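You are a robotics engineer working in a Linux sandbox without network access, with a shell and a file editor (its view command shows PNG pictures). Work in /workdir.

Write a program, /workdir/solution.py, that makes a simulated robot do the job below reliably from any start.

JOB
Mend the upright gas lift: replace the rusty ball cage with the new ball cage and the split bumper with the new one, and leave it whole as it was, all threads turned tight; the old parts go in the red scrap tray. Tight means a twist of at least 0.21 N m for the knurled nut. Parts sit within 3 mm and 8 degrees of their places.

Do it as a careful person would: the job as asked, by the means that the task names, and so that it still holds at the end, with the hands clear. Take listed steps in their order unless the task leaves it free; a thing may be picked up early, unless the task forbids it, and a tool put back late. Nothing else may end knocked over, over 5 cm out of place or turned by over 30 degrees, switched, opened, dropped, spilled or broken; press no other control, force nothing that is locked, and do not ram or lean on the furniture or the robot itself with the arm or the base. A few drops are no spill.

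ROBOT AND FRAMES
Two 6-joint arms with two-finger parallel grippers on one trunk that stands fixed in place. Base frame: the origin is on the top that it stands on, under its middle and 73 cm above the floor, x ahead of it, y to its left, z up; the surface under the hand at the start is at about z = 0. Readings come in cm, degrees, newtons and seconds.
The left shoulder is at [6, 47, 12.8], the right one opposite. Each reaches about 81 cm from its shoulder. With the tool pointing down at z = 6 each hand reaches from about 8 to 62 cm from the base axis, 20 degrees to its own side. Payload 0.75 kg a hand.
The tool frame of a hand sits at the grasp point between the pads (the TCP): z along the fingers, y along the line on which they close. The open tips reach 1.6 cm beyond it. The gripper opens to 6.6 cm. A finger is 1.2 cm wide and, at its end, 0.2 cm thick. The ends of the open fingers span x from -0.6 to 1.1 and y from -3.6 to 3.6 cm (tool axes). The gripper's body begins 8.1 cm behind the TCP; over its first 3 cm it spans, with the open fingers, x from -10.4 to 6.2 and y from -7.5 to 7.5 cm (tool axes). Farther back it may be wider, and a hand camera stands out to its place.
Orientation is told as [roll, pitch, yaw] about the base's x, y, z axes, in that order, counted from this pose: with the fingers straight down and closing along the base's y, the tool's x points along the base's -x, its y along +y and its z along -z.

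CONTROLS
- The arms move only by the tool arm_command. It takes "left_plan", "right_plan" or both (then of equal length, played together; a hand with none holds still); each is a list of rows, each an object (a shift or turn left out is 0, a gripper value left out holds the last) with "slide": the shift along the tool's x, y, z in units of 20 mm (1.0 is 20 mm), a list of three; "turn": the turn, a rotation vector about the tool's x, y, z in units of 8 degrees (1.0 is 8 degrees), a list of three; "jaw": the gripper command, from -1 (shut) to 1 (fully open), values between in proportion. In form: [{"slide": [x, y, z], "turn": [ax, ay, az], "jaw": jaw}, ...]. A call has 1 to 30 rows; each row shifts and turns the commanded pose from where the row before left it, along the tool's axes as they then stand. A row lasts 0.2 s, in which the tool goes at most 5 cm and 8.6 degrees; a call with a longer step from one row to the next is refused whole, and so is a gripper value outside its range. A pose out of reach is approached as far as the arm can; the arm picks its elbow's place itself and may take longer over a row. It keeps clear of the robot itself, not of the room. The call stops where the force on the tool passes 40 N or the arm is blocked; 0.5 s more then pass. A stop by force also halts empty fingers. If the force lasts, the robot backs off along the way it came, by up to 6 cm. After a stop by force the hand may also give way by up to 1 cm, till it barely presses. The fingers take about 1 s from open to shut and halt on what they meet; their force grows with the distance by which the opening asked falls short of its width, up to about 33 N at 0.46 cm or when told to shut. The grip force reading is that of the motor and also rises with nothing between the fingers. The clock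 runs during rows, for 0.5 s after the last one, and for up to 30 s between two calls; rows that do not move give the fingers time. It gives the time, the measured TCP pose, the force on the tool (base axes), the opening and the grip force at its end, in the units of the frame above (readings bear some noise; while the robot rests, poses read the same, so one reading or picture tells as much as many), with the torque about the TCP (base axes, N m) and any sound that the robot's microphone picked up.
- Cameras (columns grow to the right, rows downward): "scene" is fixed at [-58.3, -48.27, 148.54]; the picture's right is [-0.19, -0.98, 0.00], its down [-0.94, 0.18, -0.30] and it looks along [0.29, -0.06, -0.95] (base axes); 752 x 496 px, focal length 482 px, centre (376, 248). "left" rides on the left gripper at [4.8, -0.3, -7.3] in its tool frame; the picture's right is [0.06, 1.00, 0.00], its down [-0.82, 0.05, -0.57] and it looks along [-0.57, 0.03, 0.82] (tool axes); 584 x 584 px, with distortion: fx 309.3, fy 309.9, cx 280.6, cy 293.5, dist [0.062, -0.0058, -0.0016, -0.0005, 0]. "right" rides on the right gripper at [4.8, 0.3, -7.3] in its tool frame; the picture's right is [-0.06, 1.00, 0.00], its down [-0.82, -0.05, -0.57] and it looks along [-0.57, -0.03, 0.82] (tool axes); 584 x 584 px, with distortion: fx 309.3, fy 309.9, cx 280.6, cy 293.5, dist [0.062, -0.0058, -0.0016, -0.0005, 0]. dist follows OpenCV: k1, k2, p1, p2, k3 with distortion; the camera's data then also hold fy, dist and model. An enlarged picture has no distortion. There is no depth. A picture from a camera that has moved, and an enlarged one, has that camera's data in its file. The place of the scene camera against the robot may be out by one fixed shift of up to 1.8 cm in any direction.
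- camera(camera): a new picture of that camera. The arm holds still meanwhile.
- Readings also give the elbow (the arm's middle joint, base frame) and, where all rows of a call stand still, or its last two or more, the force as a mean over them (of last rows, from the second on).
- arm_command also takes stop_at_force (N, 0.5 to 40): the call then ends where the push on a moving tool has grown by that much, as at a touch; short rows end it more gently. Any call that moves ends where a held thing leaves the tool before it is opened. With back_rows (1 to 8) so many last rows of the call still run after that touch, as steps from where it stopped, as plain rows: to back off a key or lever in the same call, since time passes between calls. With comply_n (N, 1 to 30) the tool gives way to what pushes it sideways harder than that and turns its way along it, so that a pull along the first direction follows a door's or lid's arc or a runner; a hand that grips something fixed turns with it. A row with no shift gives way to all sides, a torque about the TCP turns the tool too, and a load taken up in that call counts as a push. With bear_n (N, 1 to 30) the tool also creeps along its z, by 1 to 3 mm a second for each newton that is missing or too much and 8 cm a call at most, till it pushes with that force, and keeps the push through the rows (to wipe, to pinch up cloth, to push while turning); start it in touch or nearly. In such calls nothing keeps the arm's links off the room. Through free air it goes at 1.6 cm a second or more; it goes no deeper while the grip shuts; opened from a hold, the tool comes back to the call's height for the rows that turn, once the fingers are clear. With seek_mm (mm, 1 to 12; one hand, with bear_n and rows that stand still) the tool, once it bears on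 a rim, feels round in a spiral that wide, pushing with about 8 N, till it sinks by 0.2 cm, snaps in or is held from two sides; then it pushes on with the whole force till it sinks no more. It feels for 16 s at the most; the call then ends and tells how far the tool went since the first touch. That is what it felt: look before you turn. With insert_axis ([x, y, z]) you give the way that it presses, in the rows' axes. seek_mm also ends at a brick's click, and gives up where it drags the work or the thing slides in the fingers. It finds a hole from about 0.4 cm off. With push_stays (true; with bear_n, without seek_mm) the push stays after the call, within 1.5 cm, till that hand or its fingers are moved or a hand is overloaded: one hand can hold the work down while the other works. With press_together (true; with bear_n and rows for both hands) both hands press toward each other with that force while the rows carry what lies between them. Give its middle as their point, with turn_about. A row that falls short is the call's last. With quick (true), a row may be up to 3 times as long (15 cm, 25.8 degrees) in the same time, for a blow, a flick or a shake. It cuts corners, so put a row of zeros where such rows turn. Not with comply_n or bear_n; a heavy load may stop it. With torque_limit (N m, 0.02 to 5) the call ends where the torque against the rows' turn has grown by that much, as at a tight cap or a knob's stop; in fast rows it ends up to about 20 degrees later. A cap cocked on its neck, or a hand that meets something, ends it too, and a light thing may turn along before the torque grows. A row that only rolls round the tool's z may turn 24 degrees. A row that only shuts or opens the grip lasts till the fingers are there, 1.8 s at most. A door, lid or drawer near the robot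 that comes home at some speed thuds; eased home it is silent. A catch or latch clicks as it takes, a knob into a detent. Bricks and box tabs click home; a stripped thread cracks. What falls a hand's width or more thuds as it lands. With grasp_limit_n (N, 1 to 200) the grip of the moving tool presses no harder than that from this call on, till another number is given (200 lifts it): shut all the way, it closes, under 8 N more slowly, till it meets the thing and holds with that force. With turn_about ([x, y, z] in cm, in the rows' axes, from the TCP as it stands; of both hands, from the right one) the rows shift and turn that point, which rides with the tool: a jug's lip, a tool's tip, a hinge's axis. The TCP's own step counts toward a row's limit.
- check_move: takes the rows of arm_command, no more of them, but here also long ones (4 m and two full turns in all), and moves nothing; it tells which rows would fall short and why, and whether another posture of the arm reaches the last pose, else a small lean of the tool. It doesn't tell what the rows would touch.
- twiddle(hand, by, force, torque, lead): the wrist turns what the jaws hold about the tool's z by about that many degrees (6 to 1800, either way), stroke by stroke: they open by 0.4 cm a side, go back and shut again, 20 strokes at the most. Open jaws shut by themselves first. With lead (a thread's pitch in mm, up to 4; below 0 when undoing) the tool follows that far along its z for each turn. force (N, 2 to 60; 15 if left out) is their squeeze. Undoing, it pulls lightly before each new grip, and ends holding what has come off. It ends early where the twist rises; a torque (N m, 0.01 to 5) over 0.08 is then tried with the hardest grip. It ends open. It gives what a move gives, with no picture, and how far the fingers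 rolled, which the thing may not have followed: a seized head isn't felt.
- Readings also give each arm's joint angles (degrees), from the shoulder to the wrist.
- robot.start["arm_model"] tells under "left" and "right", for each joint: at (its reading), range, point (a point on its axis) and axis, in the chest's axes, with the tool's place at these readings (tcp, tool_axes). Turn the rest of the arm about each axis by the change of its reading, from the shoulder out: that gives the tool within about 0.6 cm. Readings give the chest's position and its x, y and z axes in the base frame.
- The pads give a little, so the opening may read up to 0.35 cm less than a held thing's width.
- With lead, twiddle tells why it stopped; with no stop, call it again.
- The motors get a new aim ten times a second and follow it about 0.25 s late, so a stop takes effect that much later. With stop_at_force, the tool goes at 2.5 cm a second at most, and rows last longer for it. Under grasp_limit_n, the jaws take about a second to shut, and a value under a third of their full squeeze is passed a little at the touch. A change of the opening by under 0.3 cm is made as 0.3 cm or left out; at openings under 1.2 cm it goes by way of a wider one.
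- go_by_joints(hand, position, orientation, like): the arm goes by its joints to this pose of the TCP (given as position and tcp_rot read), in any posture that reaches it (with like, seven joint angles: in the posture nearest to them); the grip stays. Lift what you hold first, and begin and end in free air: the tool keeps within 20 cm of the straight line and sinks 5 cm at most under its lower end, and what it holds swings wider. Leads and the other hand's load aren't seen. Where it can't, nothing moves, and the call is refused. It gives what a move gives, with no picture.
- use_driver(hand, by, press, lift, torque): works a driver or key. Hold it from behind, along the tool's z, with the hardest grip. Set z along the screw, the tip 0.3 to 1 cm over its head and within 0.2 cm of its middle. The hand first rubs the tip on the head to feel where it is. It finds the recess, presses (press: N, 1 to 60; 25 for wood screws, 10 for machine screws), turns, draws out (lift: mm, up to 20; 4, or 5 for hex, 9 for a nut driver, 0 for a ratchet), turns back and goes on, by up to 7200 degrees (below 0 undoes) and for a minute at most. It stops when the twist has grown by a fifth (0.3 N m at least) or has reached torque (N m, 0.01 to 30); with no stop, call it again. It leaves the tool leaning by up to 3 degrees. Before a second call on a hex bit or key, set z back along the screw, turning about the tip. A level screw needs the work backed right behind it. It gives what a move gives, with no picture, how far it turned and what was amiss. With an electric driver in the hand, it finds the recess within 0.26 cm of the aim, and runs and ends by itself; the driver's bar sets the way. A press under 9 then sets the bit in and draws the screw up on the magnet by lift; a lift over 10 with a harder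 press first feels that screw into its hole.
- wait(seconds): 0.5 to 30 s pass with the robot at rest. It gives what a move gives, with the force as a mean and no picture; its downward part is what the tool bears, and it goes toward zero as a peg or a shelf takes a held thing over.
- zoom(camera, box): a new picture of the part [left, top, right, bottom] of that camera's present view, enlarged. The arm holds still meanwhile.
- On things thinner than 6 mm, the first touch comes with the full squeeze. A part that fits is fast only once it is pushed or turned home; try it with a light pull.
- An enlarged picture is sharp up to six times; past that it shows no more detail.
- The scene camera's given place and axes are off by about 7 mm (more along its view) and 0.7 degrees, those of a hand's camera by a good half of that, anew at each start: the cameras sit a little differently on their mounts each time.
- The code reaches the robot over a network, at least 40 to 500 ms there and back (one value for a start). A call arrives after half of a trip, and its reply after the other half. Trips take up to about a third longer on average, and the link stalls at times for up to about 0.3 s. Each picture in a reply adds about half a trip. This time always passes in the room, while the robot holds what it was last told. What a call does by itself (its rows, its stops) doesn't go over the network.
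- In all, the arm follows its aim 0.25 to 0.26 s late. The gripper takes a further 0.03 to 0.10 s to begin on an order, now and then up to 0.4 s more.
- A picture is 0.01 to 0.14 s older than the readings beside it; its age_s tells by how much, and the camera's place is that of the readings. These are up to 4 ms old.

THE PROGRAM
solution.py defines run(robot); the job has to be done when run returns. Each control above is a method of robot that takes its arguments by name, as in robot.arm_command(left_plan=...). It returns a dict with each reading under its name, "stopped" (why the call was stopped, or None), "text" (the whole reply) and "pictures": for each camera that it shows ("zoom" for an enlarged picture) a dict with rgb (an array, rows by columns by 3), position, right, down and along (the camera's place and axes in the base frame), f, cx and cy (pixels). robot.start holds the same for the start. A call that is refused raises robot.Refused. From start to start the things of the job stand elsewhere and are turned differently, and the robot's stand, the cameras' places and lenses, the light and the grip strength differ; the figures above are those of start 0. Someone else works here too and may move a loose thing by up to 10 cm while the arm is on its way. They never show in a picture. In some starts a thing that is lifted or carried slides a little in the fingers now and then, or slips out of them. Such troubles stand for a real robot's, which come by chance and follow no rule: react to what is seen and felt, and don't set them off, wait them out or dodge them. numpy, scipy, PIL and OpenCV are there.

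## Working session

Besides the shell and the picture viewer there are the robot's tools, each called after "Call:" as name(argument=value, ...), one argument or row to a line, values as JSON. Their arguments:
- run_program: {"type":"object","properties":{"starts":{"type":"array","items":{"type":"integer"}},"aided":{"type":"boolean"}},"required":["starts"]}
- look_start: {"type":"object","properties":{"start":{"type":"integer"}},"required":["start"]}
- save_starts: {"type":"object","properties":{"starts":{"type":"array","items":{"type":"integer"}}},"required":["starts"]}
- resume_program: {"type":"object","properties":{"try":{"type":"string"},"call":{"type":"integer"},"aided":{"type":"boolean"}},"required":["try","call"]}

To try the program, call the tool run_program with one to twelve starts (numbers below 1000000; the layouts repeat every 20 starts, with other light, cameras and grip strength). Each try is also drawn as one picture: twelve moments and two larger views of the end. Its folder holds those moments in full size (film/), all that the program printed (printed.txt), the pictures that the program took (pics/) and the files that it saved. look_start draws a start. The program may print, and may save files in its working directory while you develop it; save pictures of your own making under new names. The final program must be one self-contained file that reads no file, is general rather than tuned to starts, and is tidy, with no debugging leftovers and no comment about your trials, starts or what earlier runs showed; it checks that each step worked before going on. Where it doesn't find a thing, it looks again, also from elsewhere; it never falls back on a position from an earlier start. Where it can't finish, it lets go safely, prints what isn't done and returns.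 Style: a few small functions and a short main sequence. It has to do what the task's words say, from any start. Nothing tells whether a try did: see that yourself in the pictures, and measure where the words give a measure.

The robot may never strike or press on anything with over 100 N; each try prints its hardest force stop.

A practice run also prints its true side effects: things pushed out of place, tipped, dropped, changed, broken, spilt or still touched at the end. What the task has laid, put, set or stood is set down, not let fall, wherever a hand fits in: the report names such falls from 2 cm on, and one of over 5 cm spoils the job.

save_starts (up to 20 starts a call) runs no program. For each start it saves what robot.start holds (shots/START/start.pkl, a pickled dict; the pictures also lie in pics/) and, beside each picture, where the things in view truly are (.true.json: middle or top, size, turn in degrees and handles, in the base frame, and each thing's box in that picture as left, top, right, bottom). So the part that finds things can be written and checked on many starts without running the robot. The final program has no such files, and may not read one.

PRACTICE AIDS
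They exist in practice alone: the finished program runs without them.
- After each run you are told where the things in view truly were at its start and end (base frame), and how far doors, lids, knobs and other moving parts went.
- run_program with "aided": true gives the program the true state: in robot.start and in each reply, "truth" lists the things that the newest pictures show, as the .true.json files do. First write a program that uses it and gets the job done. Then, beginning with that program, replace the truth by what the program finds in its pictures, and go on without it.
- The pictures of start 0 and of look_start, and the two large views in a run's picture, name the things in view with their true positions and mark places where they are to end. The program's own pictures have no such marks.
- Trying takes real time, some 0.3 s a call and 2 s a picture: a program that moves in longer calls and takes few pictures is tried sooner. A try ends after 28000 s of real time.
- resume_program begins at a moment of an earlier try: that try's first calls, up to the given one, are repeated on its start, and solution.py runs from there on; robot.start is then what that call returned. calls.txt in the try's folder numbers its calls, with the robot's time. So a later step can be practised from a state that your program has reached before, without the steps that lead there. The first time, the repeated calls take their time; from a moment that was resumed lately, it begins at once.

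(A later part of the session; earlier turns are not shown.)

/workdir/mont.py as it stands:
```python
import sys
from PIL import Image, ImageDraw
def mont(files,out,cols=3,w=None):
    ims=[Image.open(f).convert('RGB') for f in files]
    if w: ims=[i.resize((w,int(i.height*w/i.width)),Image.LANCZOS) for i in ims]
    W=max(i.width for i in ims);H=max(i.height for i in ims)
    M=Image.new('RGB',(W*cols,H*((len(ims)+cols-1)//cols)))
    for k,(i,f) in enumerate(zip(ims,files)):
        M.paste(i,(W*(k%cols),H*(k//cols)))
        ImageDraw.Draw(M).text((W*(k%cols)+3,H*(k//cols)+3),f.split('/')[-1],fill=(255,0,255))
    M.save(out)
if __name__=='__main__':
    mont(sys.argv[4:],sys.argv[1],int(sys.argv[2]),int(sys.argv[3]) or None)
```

View /workdir/m.png

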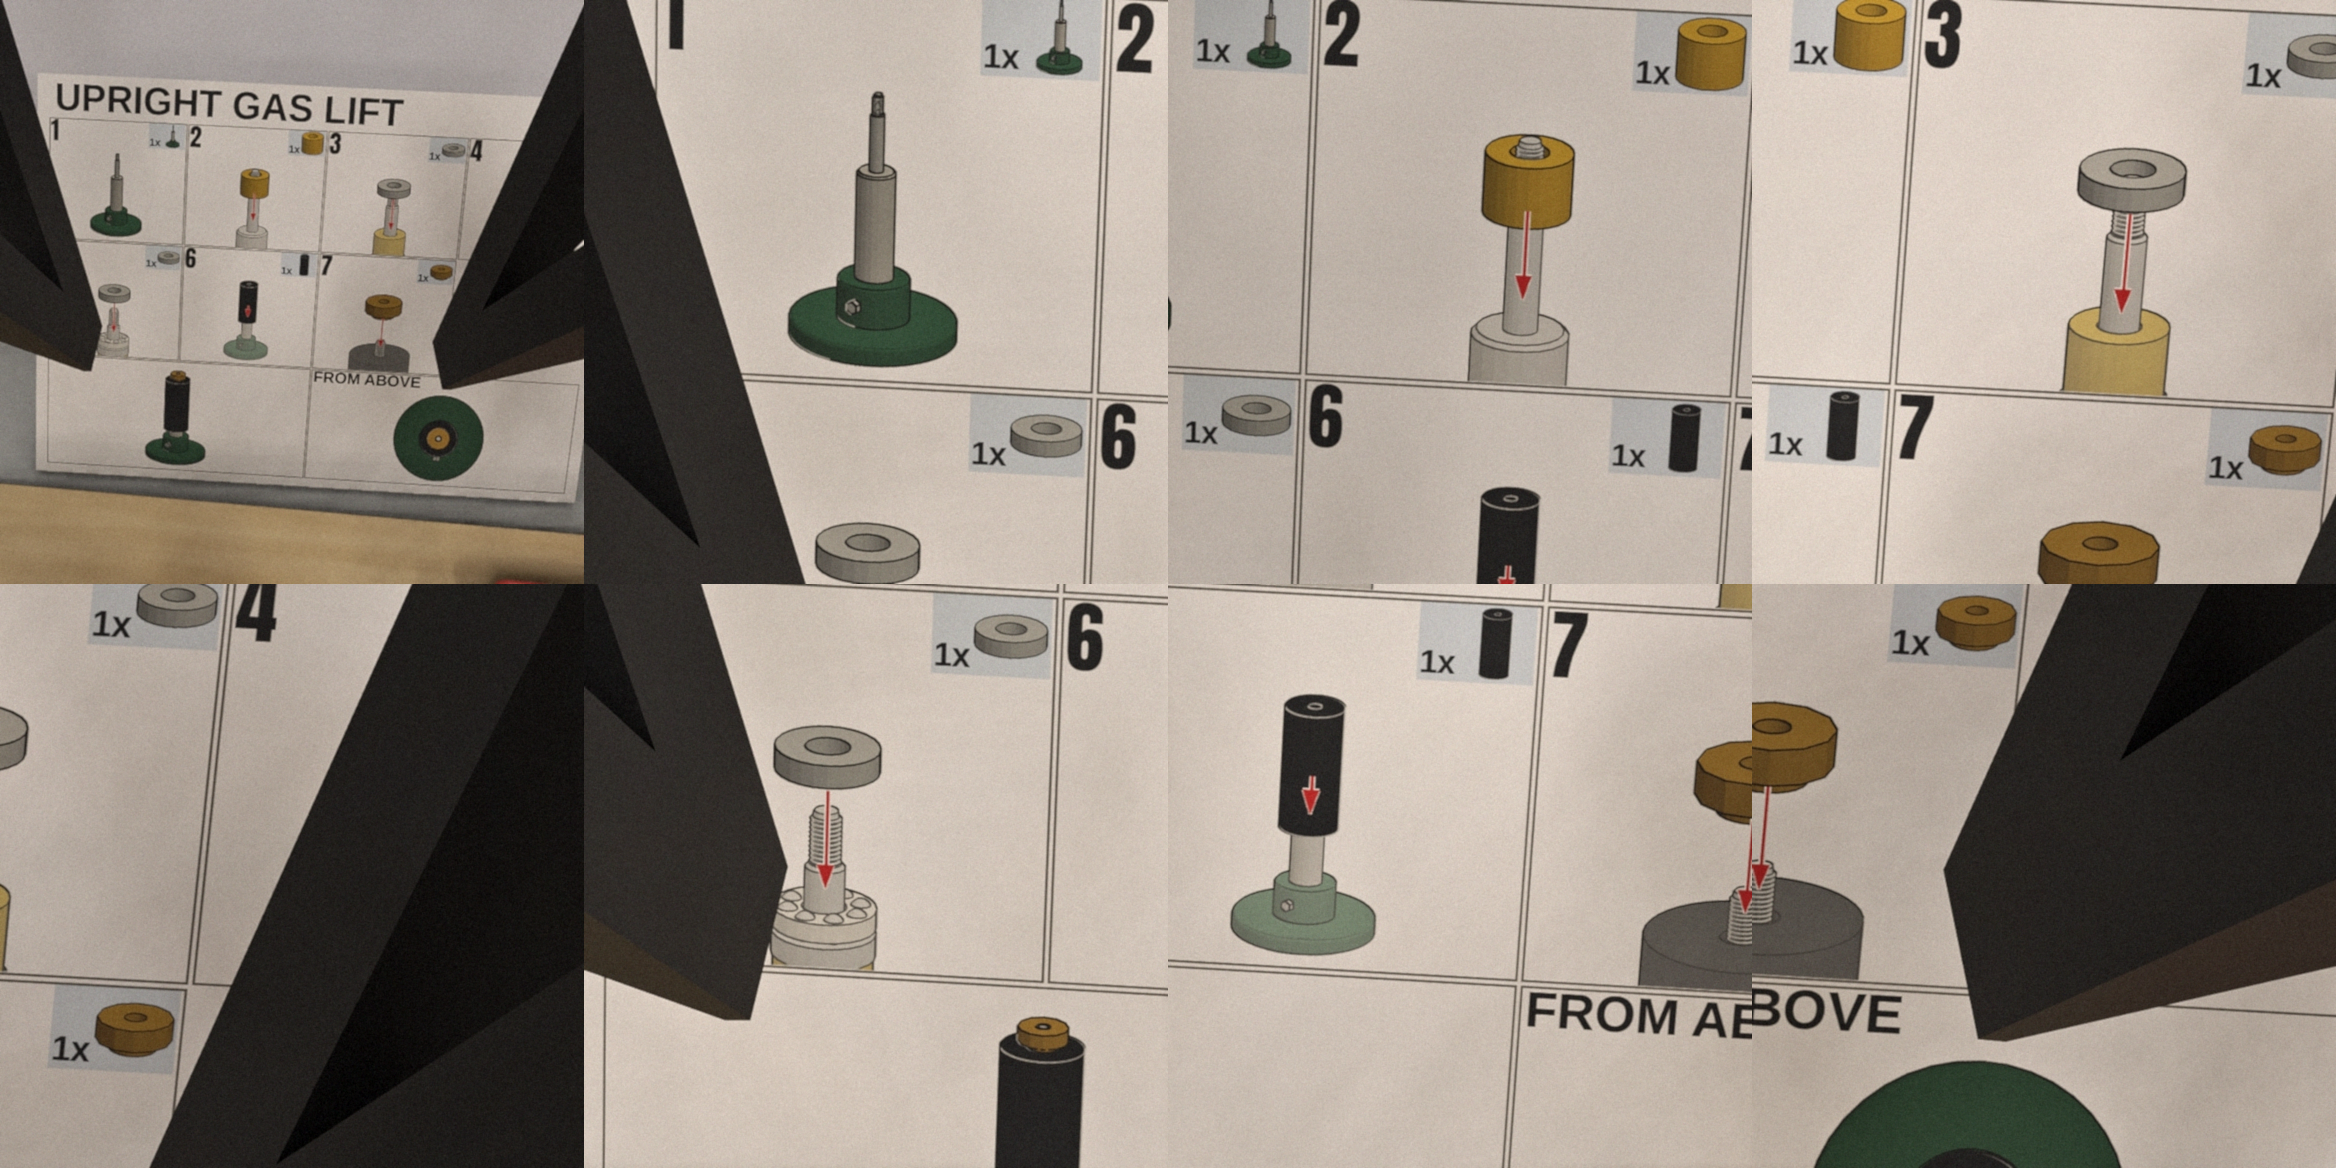

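```bash
cd /workdir; cat > a1.py <<'EOF'
import json,pickle,numpy as np,cv2
from scipy.optimize import least_squares
from scipy.spatial.transform import Rotation as Rot
def proj(p,X,d=np.zeros(6)):
    R=np.array([p['right'],p['down'],p['along']])
    R=R@Rot.from_rotvec(d[:3],degrees=True).as_matrix().T
    c=(X-p['position']-d[3:])@R.T
    K=np.array([[p['f'],0,p['cx']],[0,p['fy'],p['cy']],[0,0,1]])
    return cv2.projectPoints(c,np.zeros(3),np.zeros(3),K,np.array(p['dist']))[0][:,0]
a=np.linspace(0,2*np.pi,64)
def cyl(c,r,z0,z1): return np.vstack([np.c_[c[0]+r*np.cos(a),c[1]+r*np.sin(a),np.full(64,z)] for z in (z0,z1)])
for s in range(20):
  d=pickle.load(open(f'shots/{s}/start.pkl','rb'))
  for cam in ('left','right'):
    p=d['pictures'][cam]
    t=json.load(open(f'shots/{s}/pics/000_{cam}.true.json'))['things']
    obs=[]
    for th in t:
        if 'box' not in th: continue
        b=np.array(th['box'])
        if b.min()<-30 or b.max()>610: continue
        c=th['centre']
        if th['name'] in('new bumper','new ball cage','outer tube'):
            obs.append((cyl(c,th['size'][0]/2,*th['foot_top_z']),b))
        if th['name']=='knurled nut': obs.append((cyl(c,1.5,18.35,19.3),b))
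        if th['name']=='piston stand': obs.append((np.vstack([cyl(c,6,1.2,3),cyl(c,.4,18,19.4)]),b))
    def res(x):
        r=[]
        for X,b in obs:
            u=proj(p,X,x); r+=list(np.r_[u.min(0),u.max(0)]-b)
        return np.r_[r,x[3:]*.5]
    o=least_squares(res,np.zeros(6),loss='soft_l1')
    print(s,cam,len(obs),np.round(o.x,1),round(np.std(o.fun),1), p['cx'],p['cy'],p['f'])
EOF
python3 a1.py; python3 -c "
from PIL import Image
W=Image.new('RGB',(400*5,400*4))
for s in range(10):
    for j,c in enumerate(('left','right')):
        W.paste(Image.open(f'/workdir/shots/{s}/pics/000_{c}.png').resize((400,400)),(400*(s%5),400*(2*(s//5)+j)))
W.save('/workdir/m.png')
"
```

```text
0 left 4 [-4.   2.5  2.3 -0.7  0.2  0.9] 0.7 280.6 293.5 309.3
0 right 4 [-18.3  -9.3  -0.6  -6.1   8.9   9.4] 10.5 280.6 293.5 309.3
1 left 1 [-0.9  0.5  2.2  0.  -0.1 -0.3] 0.0 280.6 293.5 309.3
1 right 4 [ -3.1 -15.7  -7.5  -9.    0.5   5.8] 14.5 280.6 293.5 309.3
2 left 4 [-2.1  0.5  1.2 -0.2 -0.2  0.4] 0.5 280.6 293.5 309.3
2 right 4 [-6.1 -5.8 -3.  -5.1  4.6  8.6] 9.6 280.6 293.5 309.3
3 left 4 [-1.5 -3.2 -3.1 -0.5 -0.2 -0.5] 0.7 280.6 293.5 309.3
3 right 4 [-6.4 -5.5 -2.1 -4.   2.4  6.1] 10.5 280.6 293.5 309.3
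4 left 4 [ 2.   1.8  0.6  1.5  0.5 -0.4] 0.6 280.6 293.5 309.3
4 right 4 [-9.  -8.6 -0.6 -6.3  3.2  9.3] 14.1 280.6 293.5 309.3
5 left 4 [ 0.6  0.8 -2.3  0.5  0.1 -0. ] 0.6 280.6 293.5 309.3
5 right 4 [-6.3 -3.9 -2.6 -3.8  5.5  7.5] 8.3 280.6 293.5 309.3
6 left 4 [ 0.9 -0.7 -3.   0.1  0.4  0.1] 2.7 280.6 293.5 309.3
6 right 4 [-14.1  -3.1   0.9  -0.7   8.4   5.8] 12.5 280.6 293.5 309.3
7 left 4 [-2.   3.  -0.3  0.1  0.6 -0.1] 0.6 280.6 293.5 309.3
7 right 4 [-13.7  -0.8  -0.7  -0.9   8.1   6. ] 9.8 280.6 293.5 309.3
8 left 1 [-0.7  0.9  0.7  0.  -0.1 -0.6] 0.1 280.6 293.5 309.3
8 right 4 [-12.3  -3.1  -6.2  -2.    7.8   5.1] 11.0 280.6 293.5 309.3
9 left 0 [0. 0. 0. 0. 0. 0.] 0.0 280.6 293.5 309.3
9 right 4 [-6.7 -3.4 -1.4 -4.1  3.9  7.5] 8.4 280.6 293.5 309.3
10 left 5 [-1.4  0.3 -3.4 -0.3  0.3  0.3] 0.5 280.6 293.5 309.3
10 right 4 [-22.   -2.3  -0.2  -0.9  15.4  14.1] 18.2 280.6 293.5 309.3
11 left 4 [-2.9 -0.2 -1.5 -0.3 -0.2  0.6] 0.4 280.6 293.5 309.3
11 right 4 [-21.6  -4.1   3.9  -0.5  14.7  15.5] 23.6 280.6 293.5 309.3
12 left 4 [ 3.6 -2.7  1.  -0.1 -0.6 -0.9] 0.7 280.6 293.5 309.3
12 right 4 [-3.9 -9.1 -5.  -7.5  1.6  7.4] 12.6 280.6 293.5 309.3
13 left 5 [-0.5 -0.7  1.   0.4 -0.3 -0.9] 0.5 280.6 293.5 309.3
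13 right 4 [-21.8  -1.9   0.2  -1.   14.2   9.3] 15.5 280.6 293.5 309.3
14 left 4 [ 0.8 -1.1  1.5 -0.4 -0.3  0.6] 0.7 280.6 293.5 309.3
14 right 4 [-10.1  -3.    0.1  -2.2   5.5   6.4] 10.8 280.6 293.5 309.3
15 left 4 [-0.5  0.1  4.1  0.3 -0.3 -0.7] 0.6 280.6 293.5 309.3
15 right 4 [-21.4  -3.6   4.5  -0.8  14.4  11.1] 16.7 280.6 293.5 309.3
16 left 4 [ 1.6  1.7 -1.  -0.   0.4  0.1] 0.5 280.6 293.5 309.3
16 right 4 [-14.8   1.5   0.5  -0.5   7.8   5.5] 10.2 280.6 293.5 309.3
17 left 0 [0. 0. 0. 0. 0. 0.] 0.0 280.6 293.5 309.3
17 right 4 [-3.9 -6.6 -3.7 -6.3  0.9  6.5] 12.3 280.6 293.5 309.3
18 left 4 [-1.  -0.4 -3.1  0.3  0.2 -0.3] 1.0 280.6 293.5 309.3
18 right 4 [-12.2  -3.4  -3.4  -2.1   9.3   7.9] 10.2 280.6 293.5 309.3
19 left 4 [-3.6  1.   0.3 -0.4  0.2  0.2] 0.4 280.6 293.5 309.3
19 right 4 [-9.1 -3.7 -1.6 -1.4  5.6  4. ] 7.2 280.6 293.5 309.3
```

View /workdir/m.png

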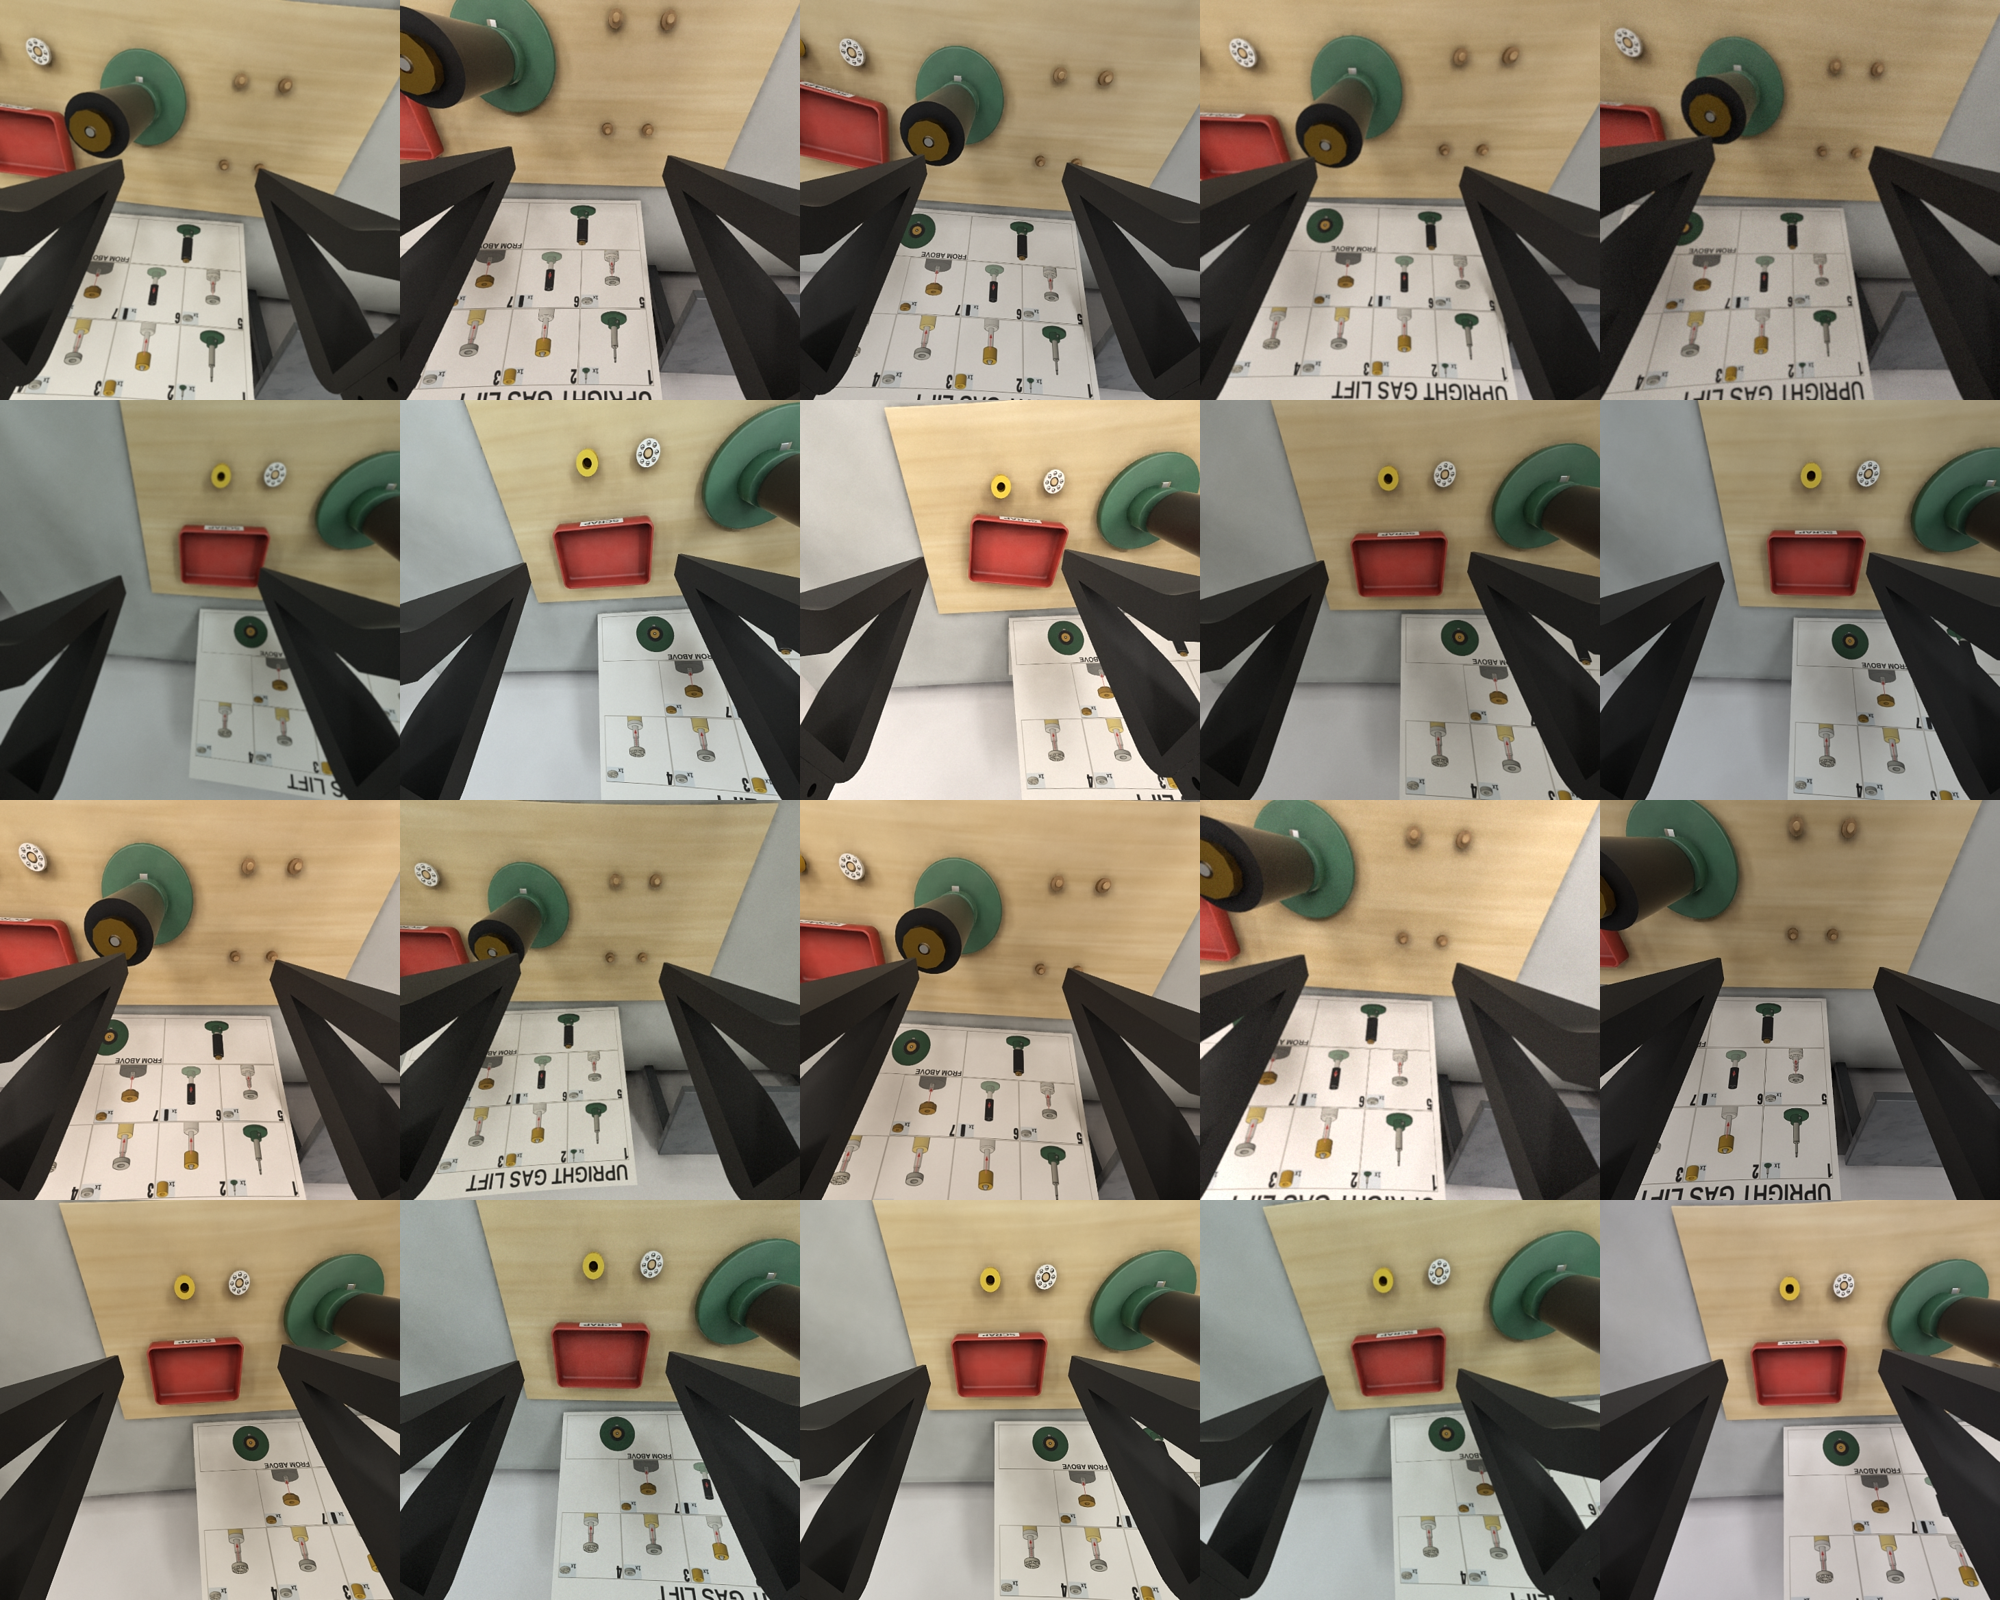

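```bash
cd /workdir; mkdir -p dev; cat > dev/base.py <<'EOF'
import numpy as np, pickle, cv2
from scipy.spatial.transform import Rotation as Rot
R0=np.diag([-1.,1,-1])
def rot(rpy): return Rot.from_euler('xyz',rpy,degrees=True).as_matrix()@R0
def rpy(R): return Rot.from_matrix(R@R0).as_euler('xyz',degrees=True)
def rows(p0,Ra,p1,Rb,step=3.,ang=7.):
    rv=Rot.from_matrix(Ra.T@Rb).as_rotvec(degrees=True)
    n=max(1,int(np.ceil(max(np.linalg.norm(p1-p0)/step,np.linalg.norm(rv)/ang))))
    out=[]
    for k in range(n):
        Rk=Ra@Rot.from_rotvec(rv*k/n,degrees=True).as_matrix()
        out.append({'slide':[float(v) for v in Rk.T@(p1-p0)/n/2],'turn':[float(v) for v in rv/n/8]})
    return out
class Rec:
    def __init__(s,robot):
        s.r=robot; s.log=[('start',{},robot.start)]; s.start=robot.start; s.Refused=robot.Refused; s.last=robot.start
    def __getattr__(s,n):
        def f(**k):
            o=getattr(s.r,n)(**k); s.log.append((n,k,o))
            if 'left_position' in o: s.last=o
            return o
        return f
    def save(s): pickle.dump(s.log,open('log.pkl','wb'))
OUT=open('out.txt','w')
def P(*a): print(*a,file=OUT,flush=True)
np.set_printoptions(precision=2,suppress=True,linewidth=200)
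class A:
    def __init__(s,robot,h):
        s.r=robot;s.h=h;s.pc,s.Rc=s.pose()
    def pose(s): return np.array(s.r.last[s.h+'_position']),rot(s.r.last[s.h+'_tcp_rot'])
    def go(s,p,R=None,hold=0,step=3.,**k):
        p=np.array(p,float);R=s.Rc if R is None else R
        o=s.r.arm_command(**{s.h+'_plan':rows(s.pc,s.Rc,p,R,step)+[{}]*hold},**k)
        s.pc,s.Rc=p,R
        s.show(o)
        return o
    def show(s,o,tag=''):
        q,Q=s.pose()
        P(tag,'t',o['time'],'cmd',s.pc,'err',q-s.pc,Rot.from_matrix(Q@s.Rc.T).as_rotvec(degrees=True),'F',o[s.h+'_contact_force'],'M',o[s.h+'_moment'],'gap',o[s.h+'_finger_gap'],o[s.h+'_grip_force'],o['stopped'])
    def jaw(s,j,**k):
        o=s.r.arm_command(**{s.h+'_plan':[{'jaw':j}]},**k); s.show(o,'jaw'); return o
def run(robot):
    r=Rec(robot)
    try: main(r)
    finally: r.save()
EOF
cat > dev/e1.py <<'EOF'
def main(r):
    T={t['name']:t for t in r.start['truth']}
    y=T['piston stand']['centre'][1]
    L=A(r,'left');Rr=A(r,'right')
    Rr.go([24,-25,28],rot([0,0,0]))
    L.go(L.pc+[0,0,2],rot([0,0,0]),hold=2)
    for p,o in (((30.5,y,28),(0,0,0)),((30.5,y,23),(0,0,0)),((30.5,y,23),(0,0,-45)),((30.5,y,23),(0,0,-90)),((30.5,y,23),(0,0,45)),((30.5,y,23),(0,-15,-50)),((30.5,y,23),(0,-30,-50)),((30.5,y,33),(0,0,0)),
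                ((26,y,23),(0,0,0)),((34,y,23),(0,0,0)),((30.5,y+8,23),(0,0,0)),((30.5,y-8,23),(0,0,0)),((30.5,y,23),(0,0,0)),((30.5,y+13,23),(0,0,-30)),((30.5,y+16,12),(0,0,-60)),((27,y+13,8),(0,0,0)),((27,y+13,24),(0,0,0)),((27,y-13,24),(0,0,0)),((27,y-13,8),(0,0,0)),((27,y-13,24),(0,0,0)),((30.5,y,24),(0,0,0))):
        L.go(p,rot(o),hold=2)
        r.camera(camera='left')
    P('small steps')
    for ax in range(3):
        for d in (.05,.05,.05,.05,-.05,-.05,-.05,-.05,.2,-.2):
            e=np.zeros(3);e[ax]=d
            L.go(L.pc+e)
    for j in (0,-0.5,-1,1):
        L.jaw(j); r.camera(camera='left')
EOF
cat dev/base.py dev/e1.py > solution.py
```

```text
(no output)
```

Call:
run_program(
  starts=[8,0],
  aided=true,
)

```text
start 8: the program ran to its end; ended at 116 s after 82 calls; force stops 0; side effects: none; picture: runs/004_start8/film.png
truly, at the start (base frame, cm): new bumper middle [26.5, -6.0, 2.9], turned -90.0 degrees; new ball cage middle [26.5, 1.0, 2.4], turned -90.0 degrees; outer tube middle [30.5, 14.0, 12.6], turned -90.0 degrees; knurled nut middle [30.5, 14.0, 18.6], turned -90.0 degrees; red scrap tray top [38.5, -5.0, 1.6], turned -90.0 degrees; piston stand middle [30.5, 14.0, 10.3], turned -90.0 degrees; red scrap tray middle [38.5, -5.0, 2.7], turned -90.0 degrees; repair kit board middle [33.5, 14.0, 1.4], turned -90.0 degrees; gas lift leaflet middle [60.4, 13.0, 13.3], turned -88.0 degrees
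truly, at the end (base frame, cm): new bumper middle [26.5, -6.0, 2.9], turned -90.0 degrees; new ball cage middle [26.5, 1.0, 2.4], turned -90.0 degrees; outer tube middle [30.5, 14.0, 12.6], turned -90.0 degrees; knurled nut middle [30.5, 14.0, 18.6], turned -90.0 degrees; red scrap tray top [38.5, -5.0, 1.6], turned -90.0 degrees; piston stand middle [30.5, 14.0, 10.3], turned -90.0 degrees; repair kit board middle [33.5, 14.0, 1.4], turned -90.0 degrees; red scrap tray middle [38.5, -5.0, 2.7], turned -90.0 degrees; gas lift leaflet middle [60.4, 13.0, 13.3], turned -88.0 degrees

start 0: the program ran to its end; ended at 81 s after 82 calls; force stops 0; side effects: none; picture: runs/004_start0/film.png
truly, at the start (base frame, cm): new bumper middle [26.5, -11.0, 2.9], turned -90.0 degrees; new ball cage middle [26.5, -4.0, 2.4], turned -90.0 degrees; outer tube middle [30.5, 9.0, 12.6], turned -90.0 degrees; knurled nut middle [30.5, 9.0, 18.6], turned -90.0 degrees; red scrap tray top [38.5, -10.0, 1.6], turned -90.0 degrees; piston stand middle [30.5, 9.0, 10.3], turned -90.0 degrees; repair kit board middle [33.5, 9.0, 1.4], turned -90.0 degrees; red scrap tray middle [38.5, -10.0, 2.7], turned -90.0 degrees; gas lift leaflet middle [61.3, 7.7, 13.3], turned -88.0 degrees
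truly, at the end (base frame, cm): new bumper middle [26.5, -11.0, 2.9], turned -90.0 degrees; new ball cage middle [26.5, -4.0, 2.4], turned -90.0 degrees; outer tube middle [30.5, 9.0, 12.6], turned -90.0 degrees; knurled nut middle [30.5, 9.0, 18.6], turned -90.0 degrees; red scrap tray top [38.5, -10.0, 1.6], turned -90.0 degrees; piston stand middle [30.5, 9.0, 10.3], turned -90.0 degrees; repair kit board middle [33.5, 9.0, 1.4], turned -90.0 degrees; red scrap tray middle [38.5, -10.0, 2.7], turned -90.0 degrees; gas lift leaflet middle [61.3, 7.7, 13.3], turned -88.0 degrees
```

```bash
cd /workdir; ls runs/004_start8 ; cut -c1-170 runs/004_start8/out.txt | sed 's/  */ /g' | sed 's/ M \[.*//' ; python3 mont.py m.png 6 330 $(ls runs/004_start8/pics/*_left.png | tail -n +2 | head -24)
```

```text
calls.txt
film
film.png
log.pkl
out.txt
pics
printed.txt
solution.py
 t 2.4 cmd [ 24. -25. 28.] err [0.25 0.14 0.15] [ 0.4 -0. -0.2] F [3.7, 5.4, 3.4]
 t 3.9 cmd [33.67 24.84 28.91] err [-0.05 0.07 -0.24] [ 0.4 0.4 -0.2] F [-1.7, 2.4, -4.5]
 t 6.1 cmd [30.5 14. 28. ] err [-0.1 0.26 0.1 ] [ 0.2 -0.1 -0.4] F [-5.7, 9.2, -6.8]
 t 8.4 cmd [30.5 14. 23. ] err [ 0.21 -0.13 -0.53] [ 0.7 0.2 -0.4] F [6.3, -10.2, 3.5]
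 t 11.8 cmd [30.5 14. 23. ] err [ 0.18 -0.07 -0.52] [0.78 0.21 0.2 ] F [2.2, -2.9, -1.2]
 t 15.2 cmd [30.5 14. 23. ] err [ 0.15 -0.04 -0.52] [0.9 0.31 0.7 ] F [3.4, -1.9, -0.8]
 t 21.2 cmd [30.5 14. 23. ] err [ 0.09 -0.05 -0.5 ] [ 0.85 0.42 -0.6 ] F [2.3, -2.8, -1.4]
 t 26.0 cmd [30.5 14. 23. ] err [ 0.04 -0.23 -0.4 ] [0.8 0.29 0.08] F [5.7, -8.5, 2.3]
 t 28.6 cmd [30.5 14. 23. ] err [ 0.25 -0.03 -0.37] [0.7 0.25 0.25] F [5.8, -7.0, 2.9]
 t 32.3 cmd [30.5 14. 33. ] err [-0.25 0.06 0.12] [ 0.3 -0.3 -0.5] F [-7.6, 9.4, -9.1]
 t 35.1 cmd [26. 14. 23.] err [ 0.36 -0.1 -0.45] [ 0.7 -0.1 -0.2] F [5.7, -7.9, 2.7]
 t 37.7 cmd [34. 14. 23.] err [-0.09 0.06 -0.01] [ 0.3 -0.2 0.1] F [-7.8, 7.3, -5.5]
 t 40.4 cmd [30.5 22. 23. ] err [ 0.11 -0.3 -0.28] [ 0.5 0.1 -0. ] F [5.2, -8.0, 4.1]
 t 43.5 cmd [30.5 6. 23. ] err [ 0.06 0.33 -0.1 ] [ 0.4 -0.1 -0.2] F [-6.3, 12.1, -5.9]
 t 46.1 cmd [30.5 14. 23. ] err [ 0.02 -0.17 -0.65] [ 0.8 0.2 -0. ] F [6.9, -10.4, 3.3]
 t 49.0 cmd [30.5 27. 23. ] err [ 0.04 -0.31 -0.18] [0.19 0.12 0.2 ] F [7.5, -6.4, 2.9]
 t 52.0 cmd [30.5 30. 12. ] err [ 0.07 -0.33 0.45] [-0.46 -0.61 0.1 ] F [0.1, -1.1, 3.7]
 t 55.8 cmd [27. 27. 8.] err [ 0.43 -0.03 0.4 ] [-0.7 -0.6 -0.3] F [1.6, 0.9, 3.2]
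 t 59.0 cmd [27. 27. 24.] err [ 0.08 0.13 -0.74] [ 0.4 0.6 -0.2] F [0.1, 1.0, -4.5]
 t 62.7 cmd [27. 1. 24.] err [ 0.1 0.13 -0.11] [ 0.3 -0.1 -0.3] F [-6.9, 16.6, -7.7]
 t 65.9 cmd [27. 1. 8.] err [ 0.18 -0.05 0.54] [-0.3 -0.3 -0.4] F [0.3, -0.7, 3.4]
 t 69.1 cmd [27. 1. 24.] err [0.1 0.13 0.11] [ 0.3 -0.1 -0.3] F [-8.1, 16.1, -6.9]
 t 72.0 cmd [30.5 14. 24. ] err [ 0.23 -0.24 -0.34] [0.7 0.3 0.1] F [7.4, -11.3, 3.0]
small steps
 t 73.8 cmd [30.55 14. 24. ] err [ 0.19 -0.25 -0.34] [ 0.7 0.3 -0. ] F [6.4, -9.9, 4.1]
 t 74.9 cmd [30.6 14. 24. ] err [ 0.14 -0.25 -0.34] [ 0.7 0.3 -0. ] F [5.7, -9.6, 3.7]
 t 76.0 cmd [30.65 14. 24. ] err [ 0.09 -0.25 -0.34] [ 0.7 0.3 -0. ] F [6.0, -10.1, 3.8]
 t 77.2 cmd [30.7 14. 24. ] err [ 0.08 -0.29 -0.34] [ 0.5 0.2 -0.1] F [5.7, -7.7, 4.0]
 t 78.3 cmd [30.65 14. 24. ] err [ 0.13 -0.28 -0.34] [ 0.6 0.2 -0.1] F [3.3, -6.3, 1.4]
 t 79.5 cmd [30.6 14. 24. ] err [ 0.17 -0.25 -0.43] [ 0.6 0.3 -0.1] F [6.8, -9.9, 5.2]
 t 80.6 cmd [30.55 14. 24. ] err [ 0.22 -0.25 -0.45] [ 0.6 0.3 -0.1] F [6.9, -10.4, 4.4]
 t 81.8 cmd [30.5 14. 24. ] err [ 0.27 -0.24 -0.45] [ 0.7 0.3 -0.1] F [6.9, -9.8, 3.4]
 t 82.9 cmd [30.7 14. 24. ] err [ 0.06 -0.24 -0.45] [ 0.7 0.3 -0.1] F [3.7, -6.7, 1.5]
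 t 84.0 cmd [30.5 14. 24. ] err [ 0.26 -0.23 -0.43] [ 0.7 0.3 -0.1] F [4.7, -8.3, 2.3]
 t 85.2 cmd [30.5 14.05 24. ] err [ 0.25 -0.27 -0.44] [ 0.7 0.3 -0.1] F [7.0, -9.6, 3.9]
 t 86.3 cmd [30.5 14.1 24. ] err [ 0.18 -0.23 -0.44] [ 0.6 0.3 -0.1] F [6.9, -10.0, 3.6]
 t 87.4 cmd [30.5 14.15 24. ] err [ 0.18 -0.27 -0.44] [ 0.6 0.3 -0.1] F [6.9, -9.5, 4.1]
 t 88.7 cmd [30.5 14.2 24. ] err [ 0.18 -0.32 -0.44] [ 0.6 0.3 -0.1] F [6.8, -10.9, 3.8]
 t 89.8 cmd [30.5 14.15 24. ] err [ 0.18 -0.27 -0.44] [ 0.6 0.3 -0.1] F [6.7, -10.4, 4.0]
 t 91.0 cmd [30.5 14.1 24. ] err [ 0.18 -0.22 -0.44] [ 0.6 0.3 -0.1] F [6.7, -11.5, 3.6]
 t 92.1 cmd [30.5 14.05 24. ] err [ 0.18 -0.17 -0.44] [ 0.6 0.3 -0.1] F [6.2, -9.6, 4.5]
 t 93.2 cmd [30.5 14. 24. ] err [ 0.18 -0.12 -0.44] [ 0.6 0.3 -0.1] F [2.8, -3.5, 1.2]
 t 94.4 cmd [30.5 14.2 24. ] err [ 0.14 -0.27 -0.43] [ 0.6 0.3 -0.1] F [6.6, -9.6, 2.8]
 t 95.5 cmd [30.5 14. 24. ] err [ 0.14 -0.07 -0.43] [ 0.6 0.3 -0.1] F [0.4, -1.0, -1.8]
 t 96.7 cmd [30.5 14. 24.05] err [ 0.14 -0.07 -0.48] [ 0.6 0.3 -0.1] F [0.2, -0.9, -2.4]
 t 97.8 cmd [30.5 14. 24.1] err [ 0.1 -0.02 -0.53] [ 0.8 0.4 -0.1] F [-1.4, 1.9, -3.9]
 t 99.0 cmd [30.5 14. 24.15] err [ 0.1 -0.02 -0.58] [ 0.8 0.4 -0.1] F [-1.9, 1.3, -4.2]
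 t 100.1 cmd [30.5 14. 24.2] err [ 0.1 -0.02 -0.63] [ 0.8 0.4 -0.1] F [-1.4, 1.7, -4.7]
 t 101.2 cmd [30.5 14. 24.15] err [ 0.1 -0.02 -0.58] [ 0.8 0.4 -0.1] F [0.7, -0.3, -2.2]
 t 102.3 cmd [30.5 14. 24.1] err [ 0.1 -0.02 -0.53] [ 0.8 0.4 -0.1] F [1.3, -1.1, -2.2]
 t 103.5 cmd [30.5 14. 24.05] err [ 0.11 -0.03 -0.48] [ 0.7 0.4 -0.1] F [1.4, -1.6, -0.3]
 t 104.6 cmd [30.5 14. 24. ] err [ 0.11 -0.03 -0.43] [ 0.7 0.3 -0.1] F [2.5, -1.9, 0.4]
 t 105.8 cmd [30.5 14. 24.2] err [ 0.1 0.01 -0.52] [ 0.8 0.4 -0.1] F [-2.8, 3.2, -5.2]
 t 106.9 cmd [30.5 14. 24. ] err [ 0.14 -0.04 -0.32] [ 0.6 0.3 -0.1] F [1.7, -2.0, -0.3]
jaw t 108.5 cmd [30.5 14. 24. ] err [ 0.14 -0.04 -0.32] [ 0.6 0.3 -0.1] F [0.1, 0.6, -1.4]
jaw t 110.5 cmd [30.5 14. 24. ] err [ 0.14 -0.04 -0.32] [ 0.6 0.3 -0.1] F [0.4, 0.7, -2.5]
jaw t 112.5 cmd [30.5 14. 24. ] err [ 0.14 -0.04 -0.32] [ 0.6 0.3 -0.1] F [0.2, 0.7, -0.7]
jaw t 115.1 cmd [30.5 14. 24. ] err [ 0.14 -0.04 -0.32] [ 0.6 0.3 -0.1] F [-1.0, 0.5, -0.9]
```

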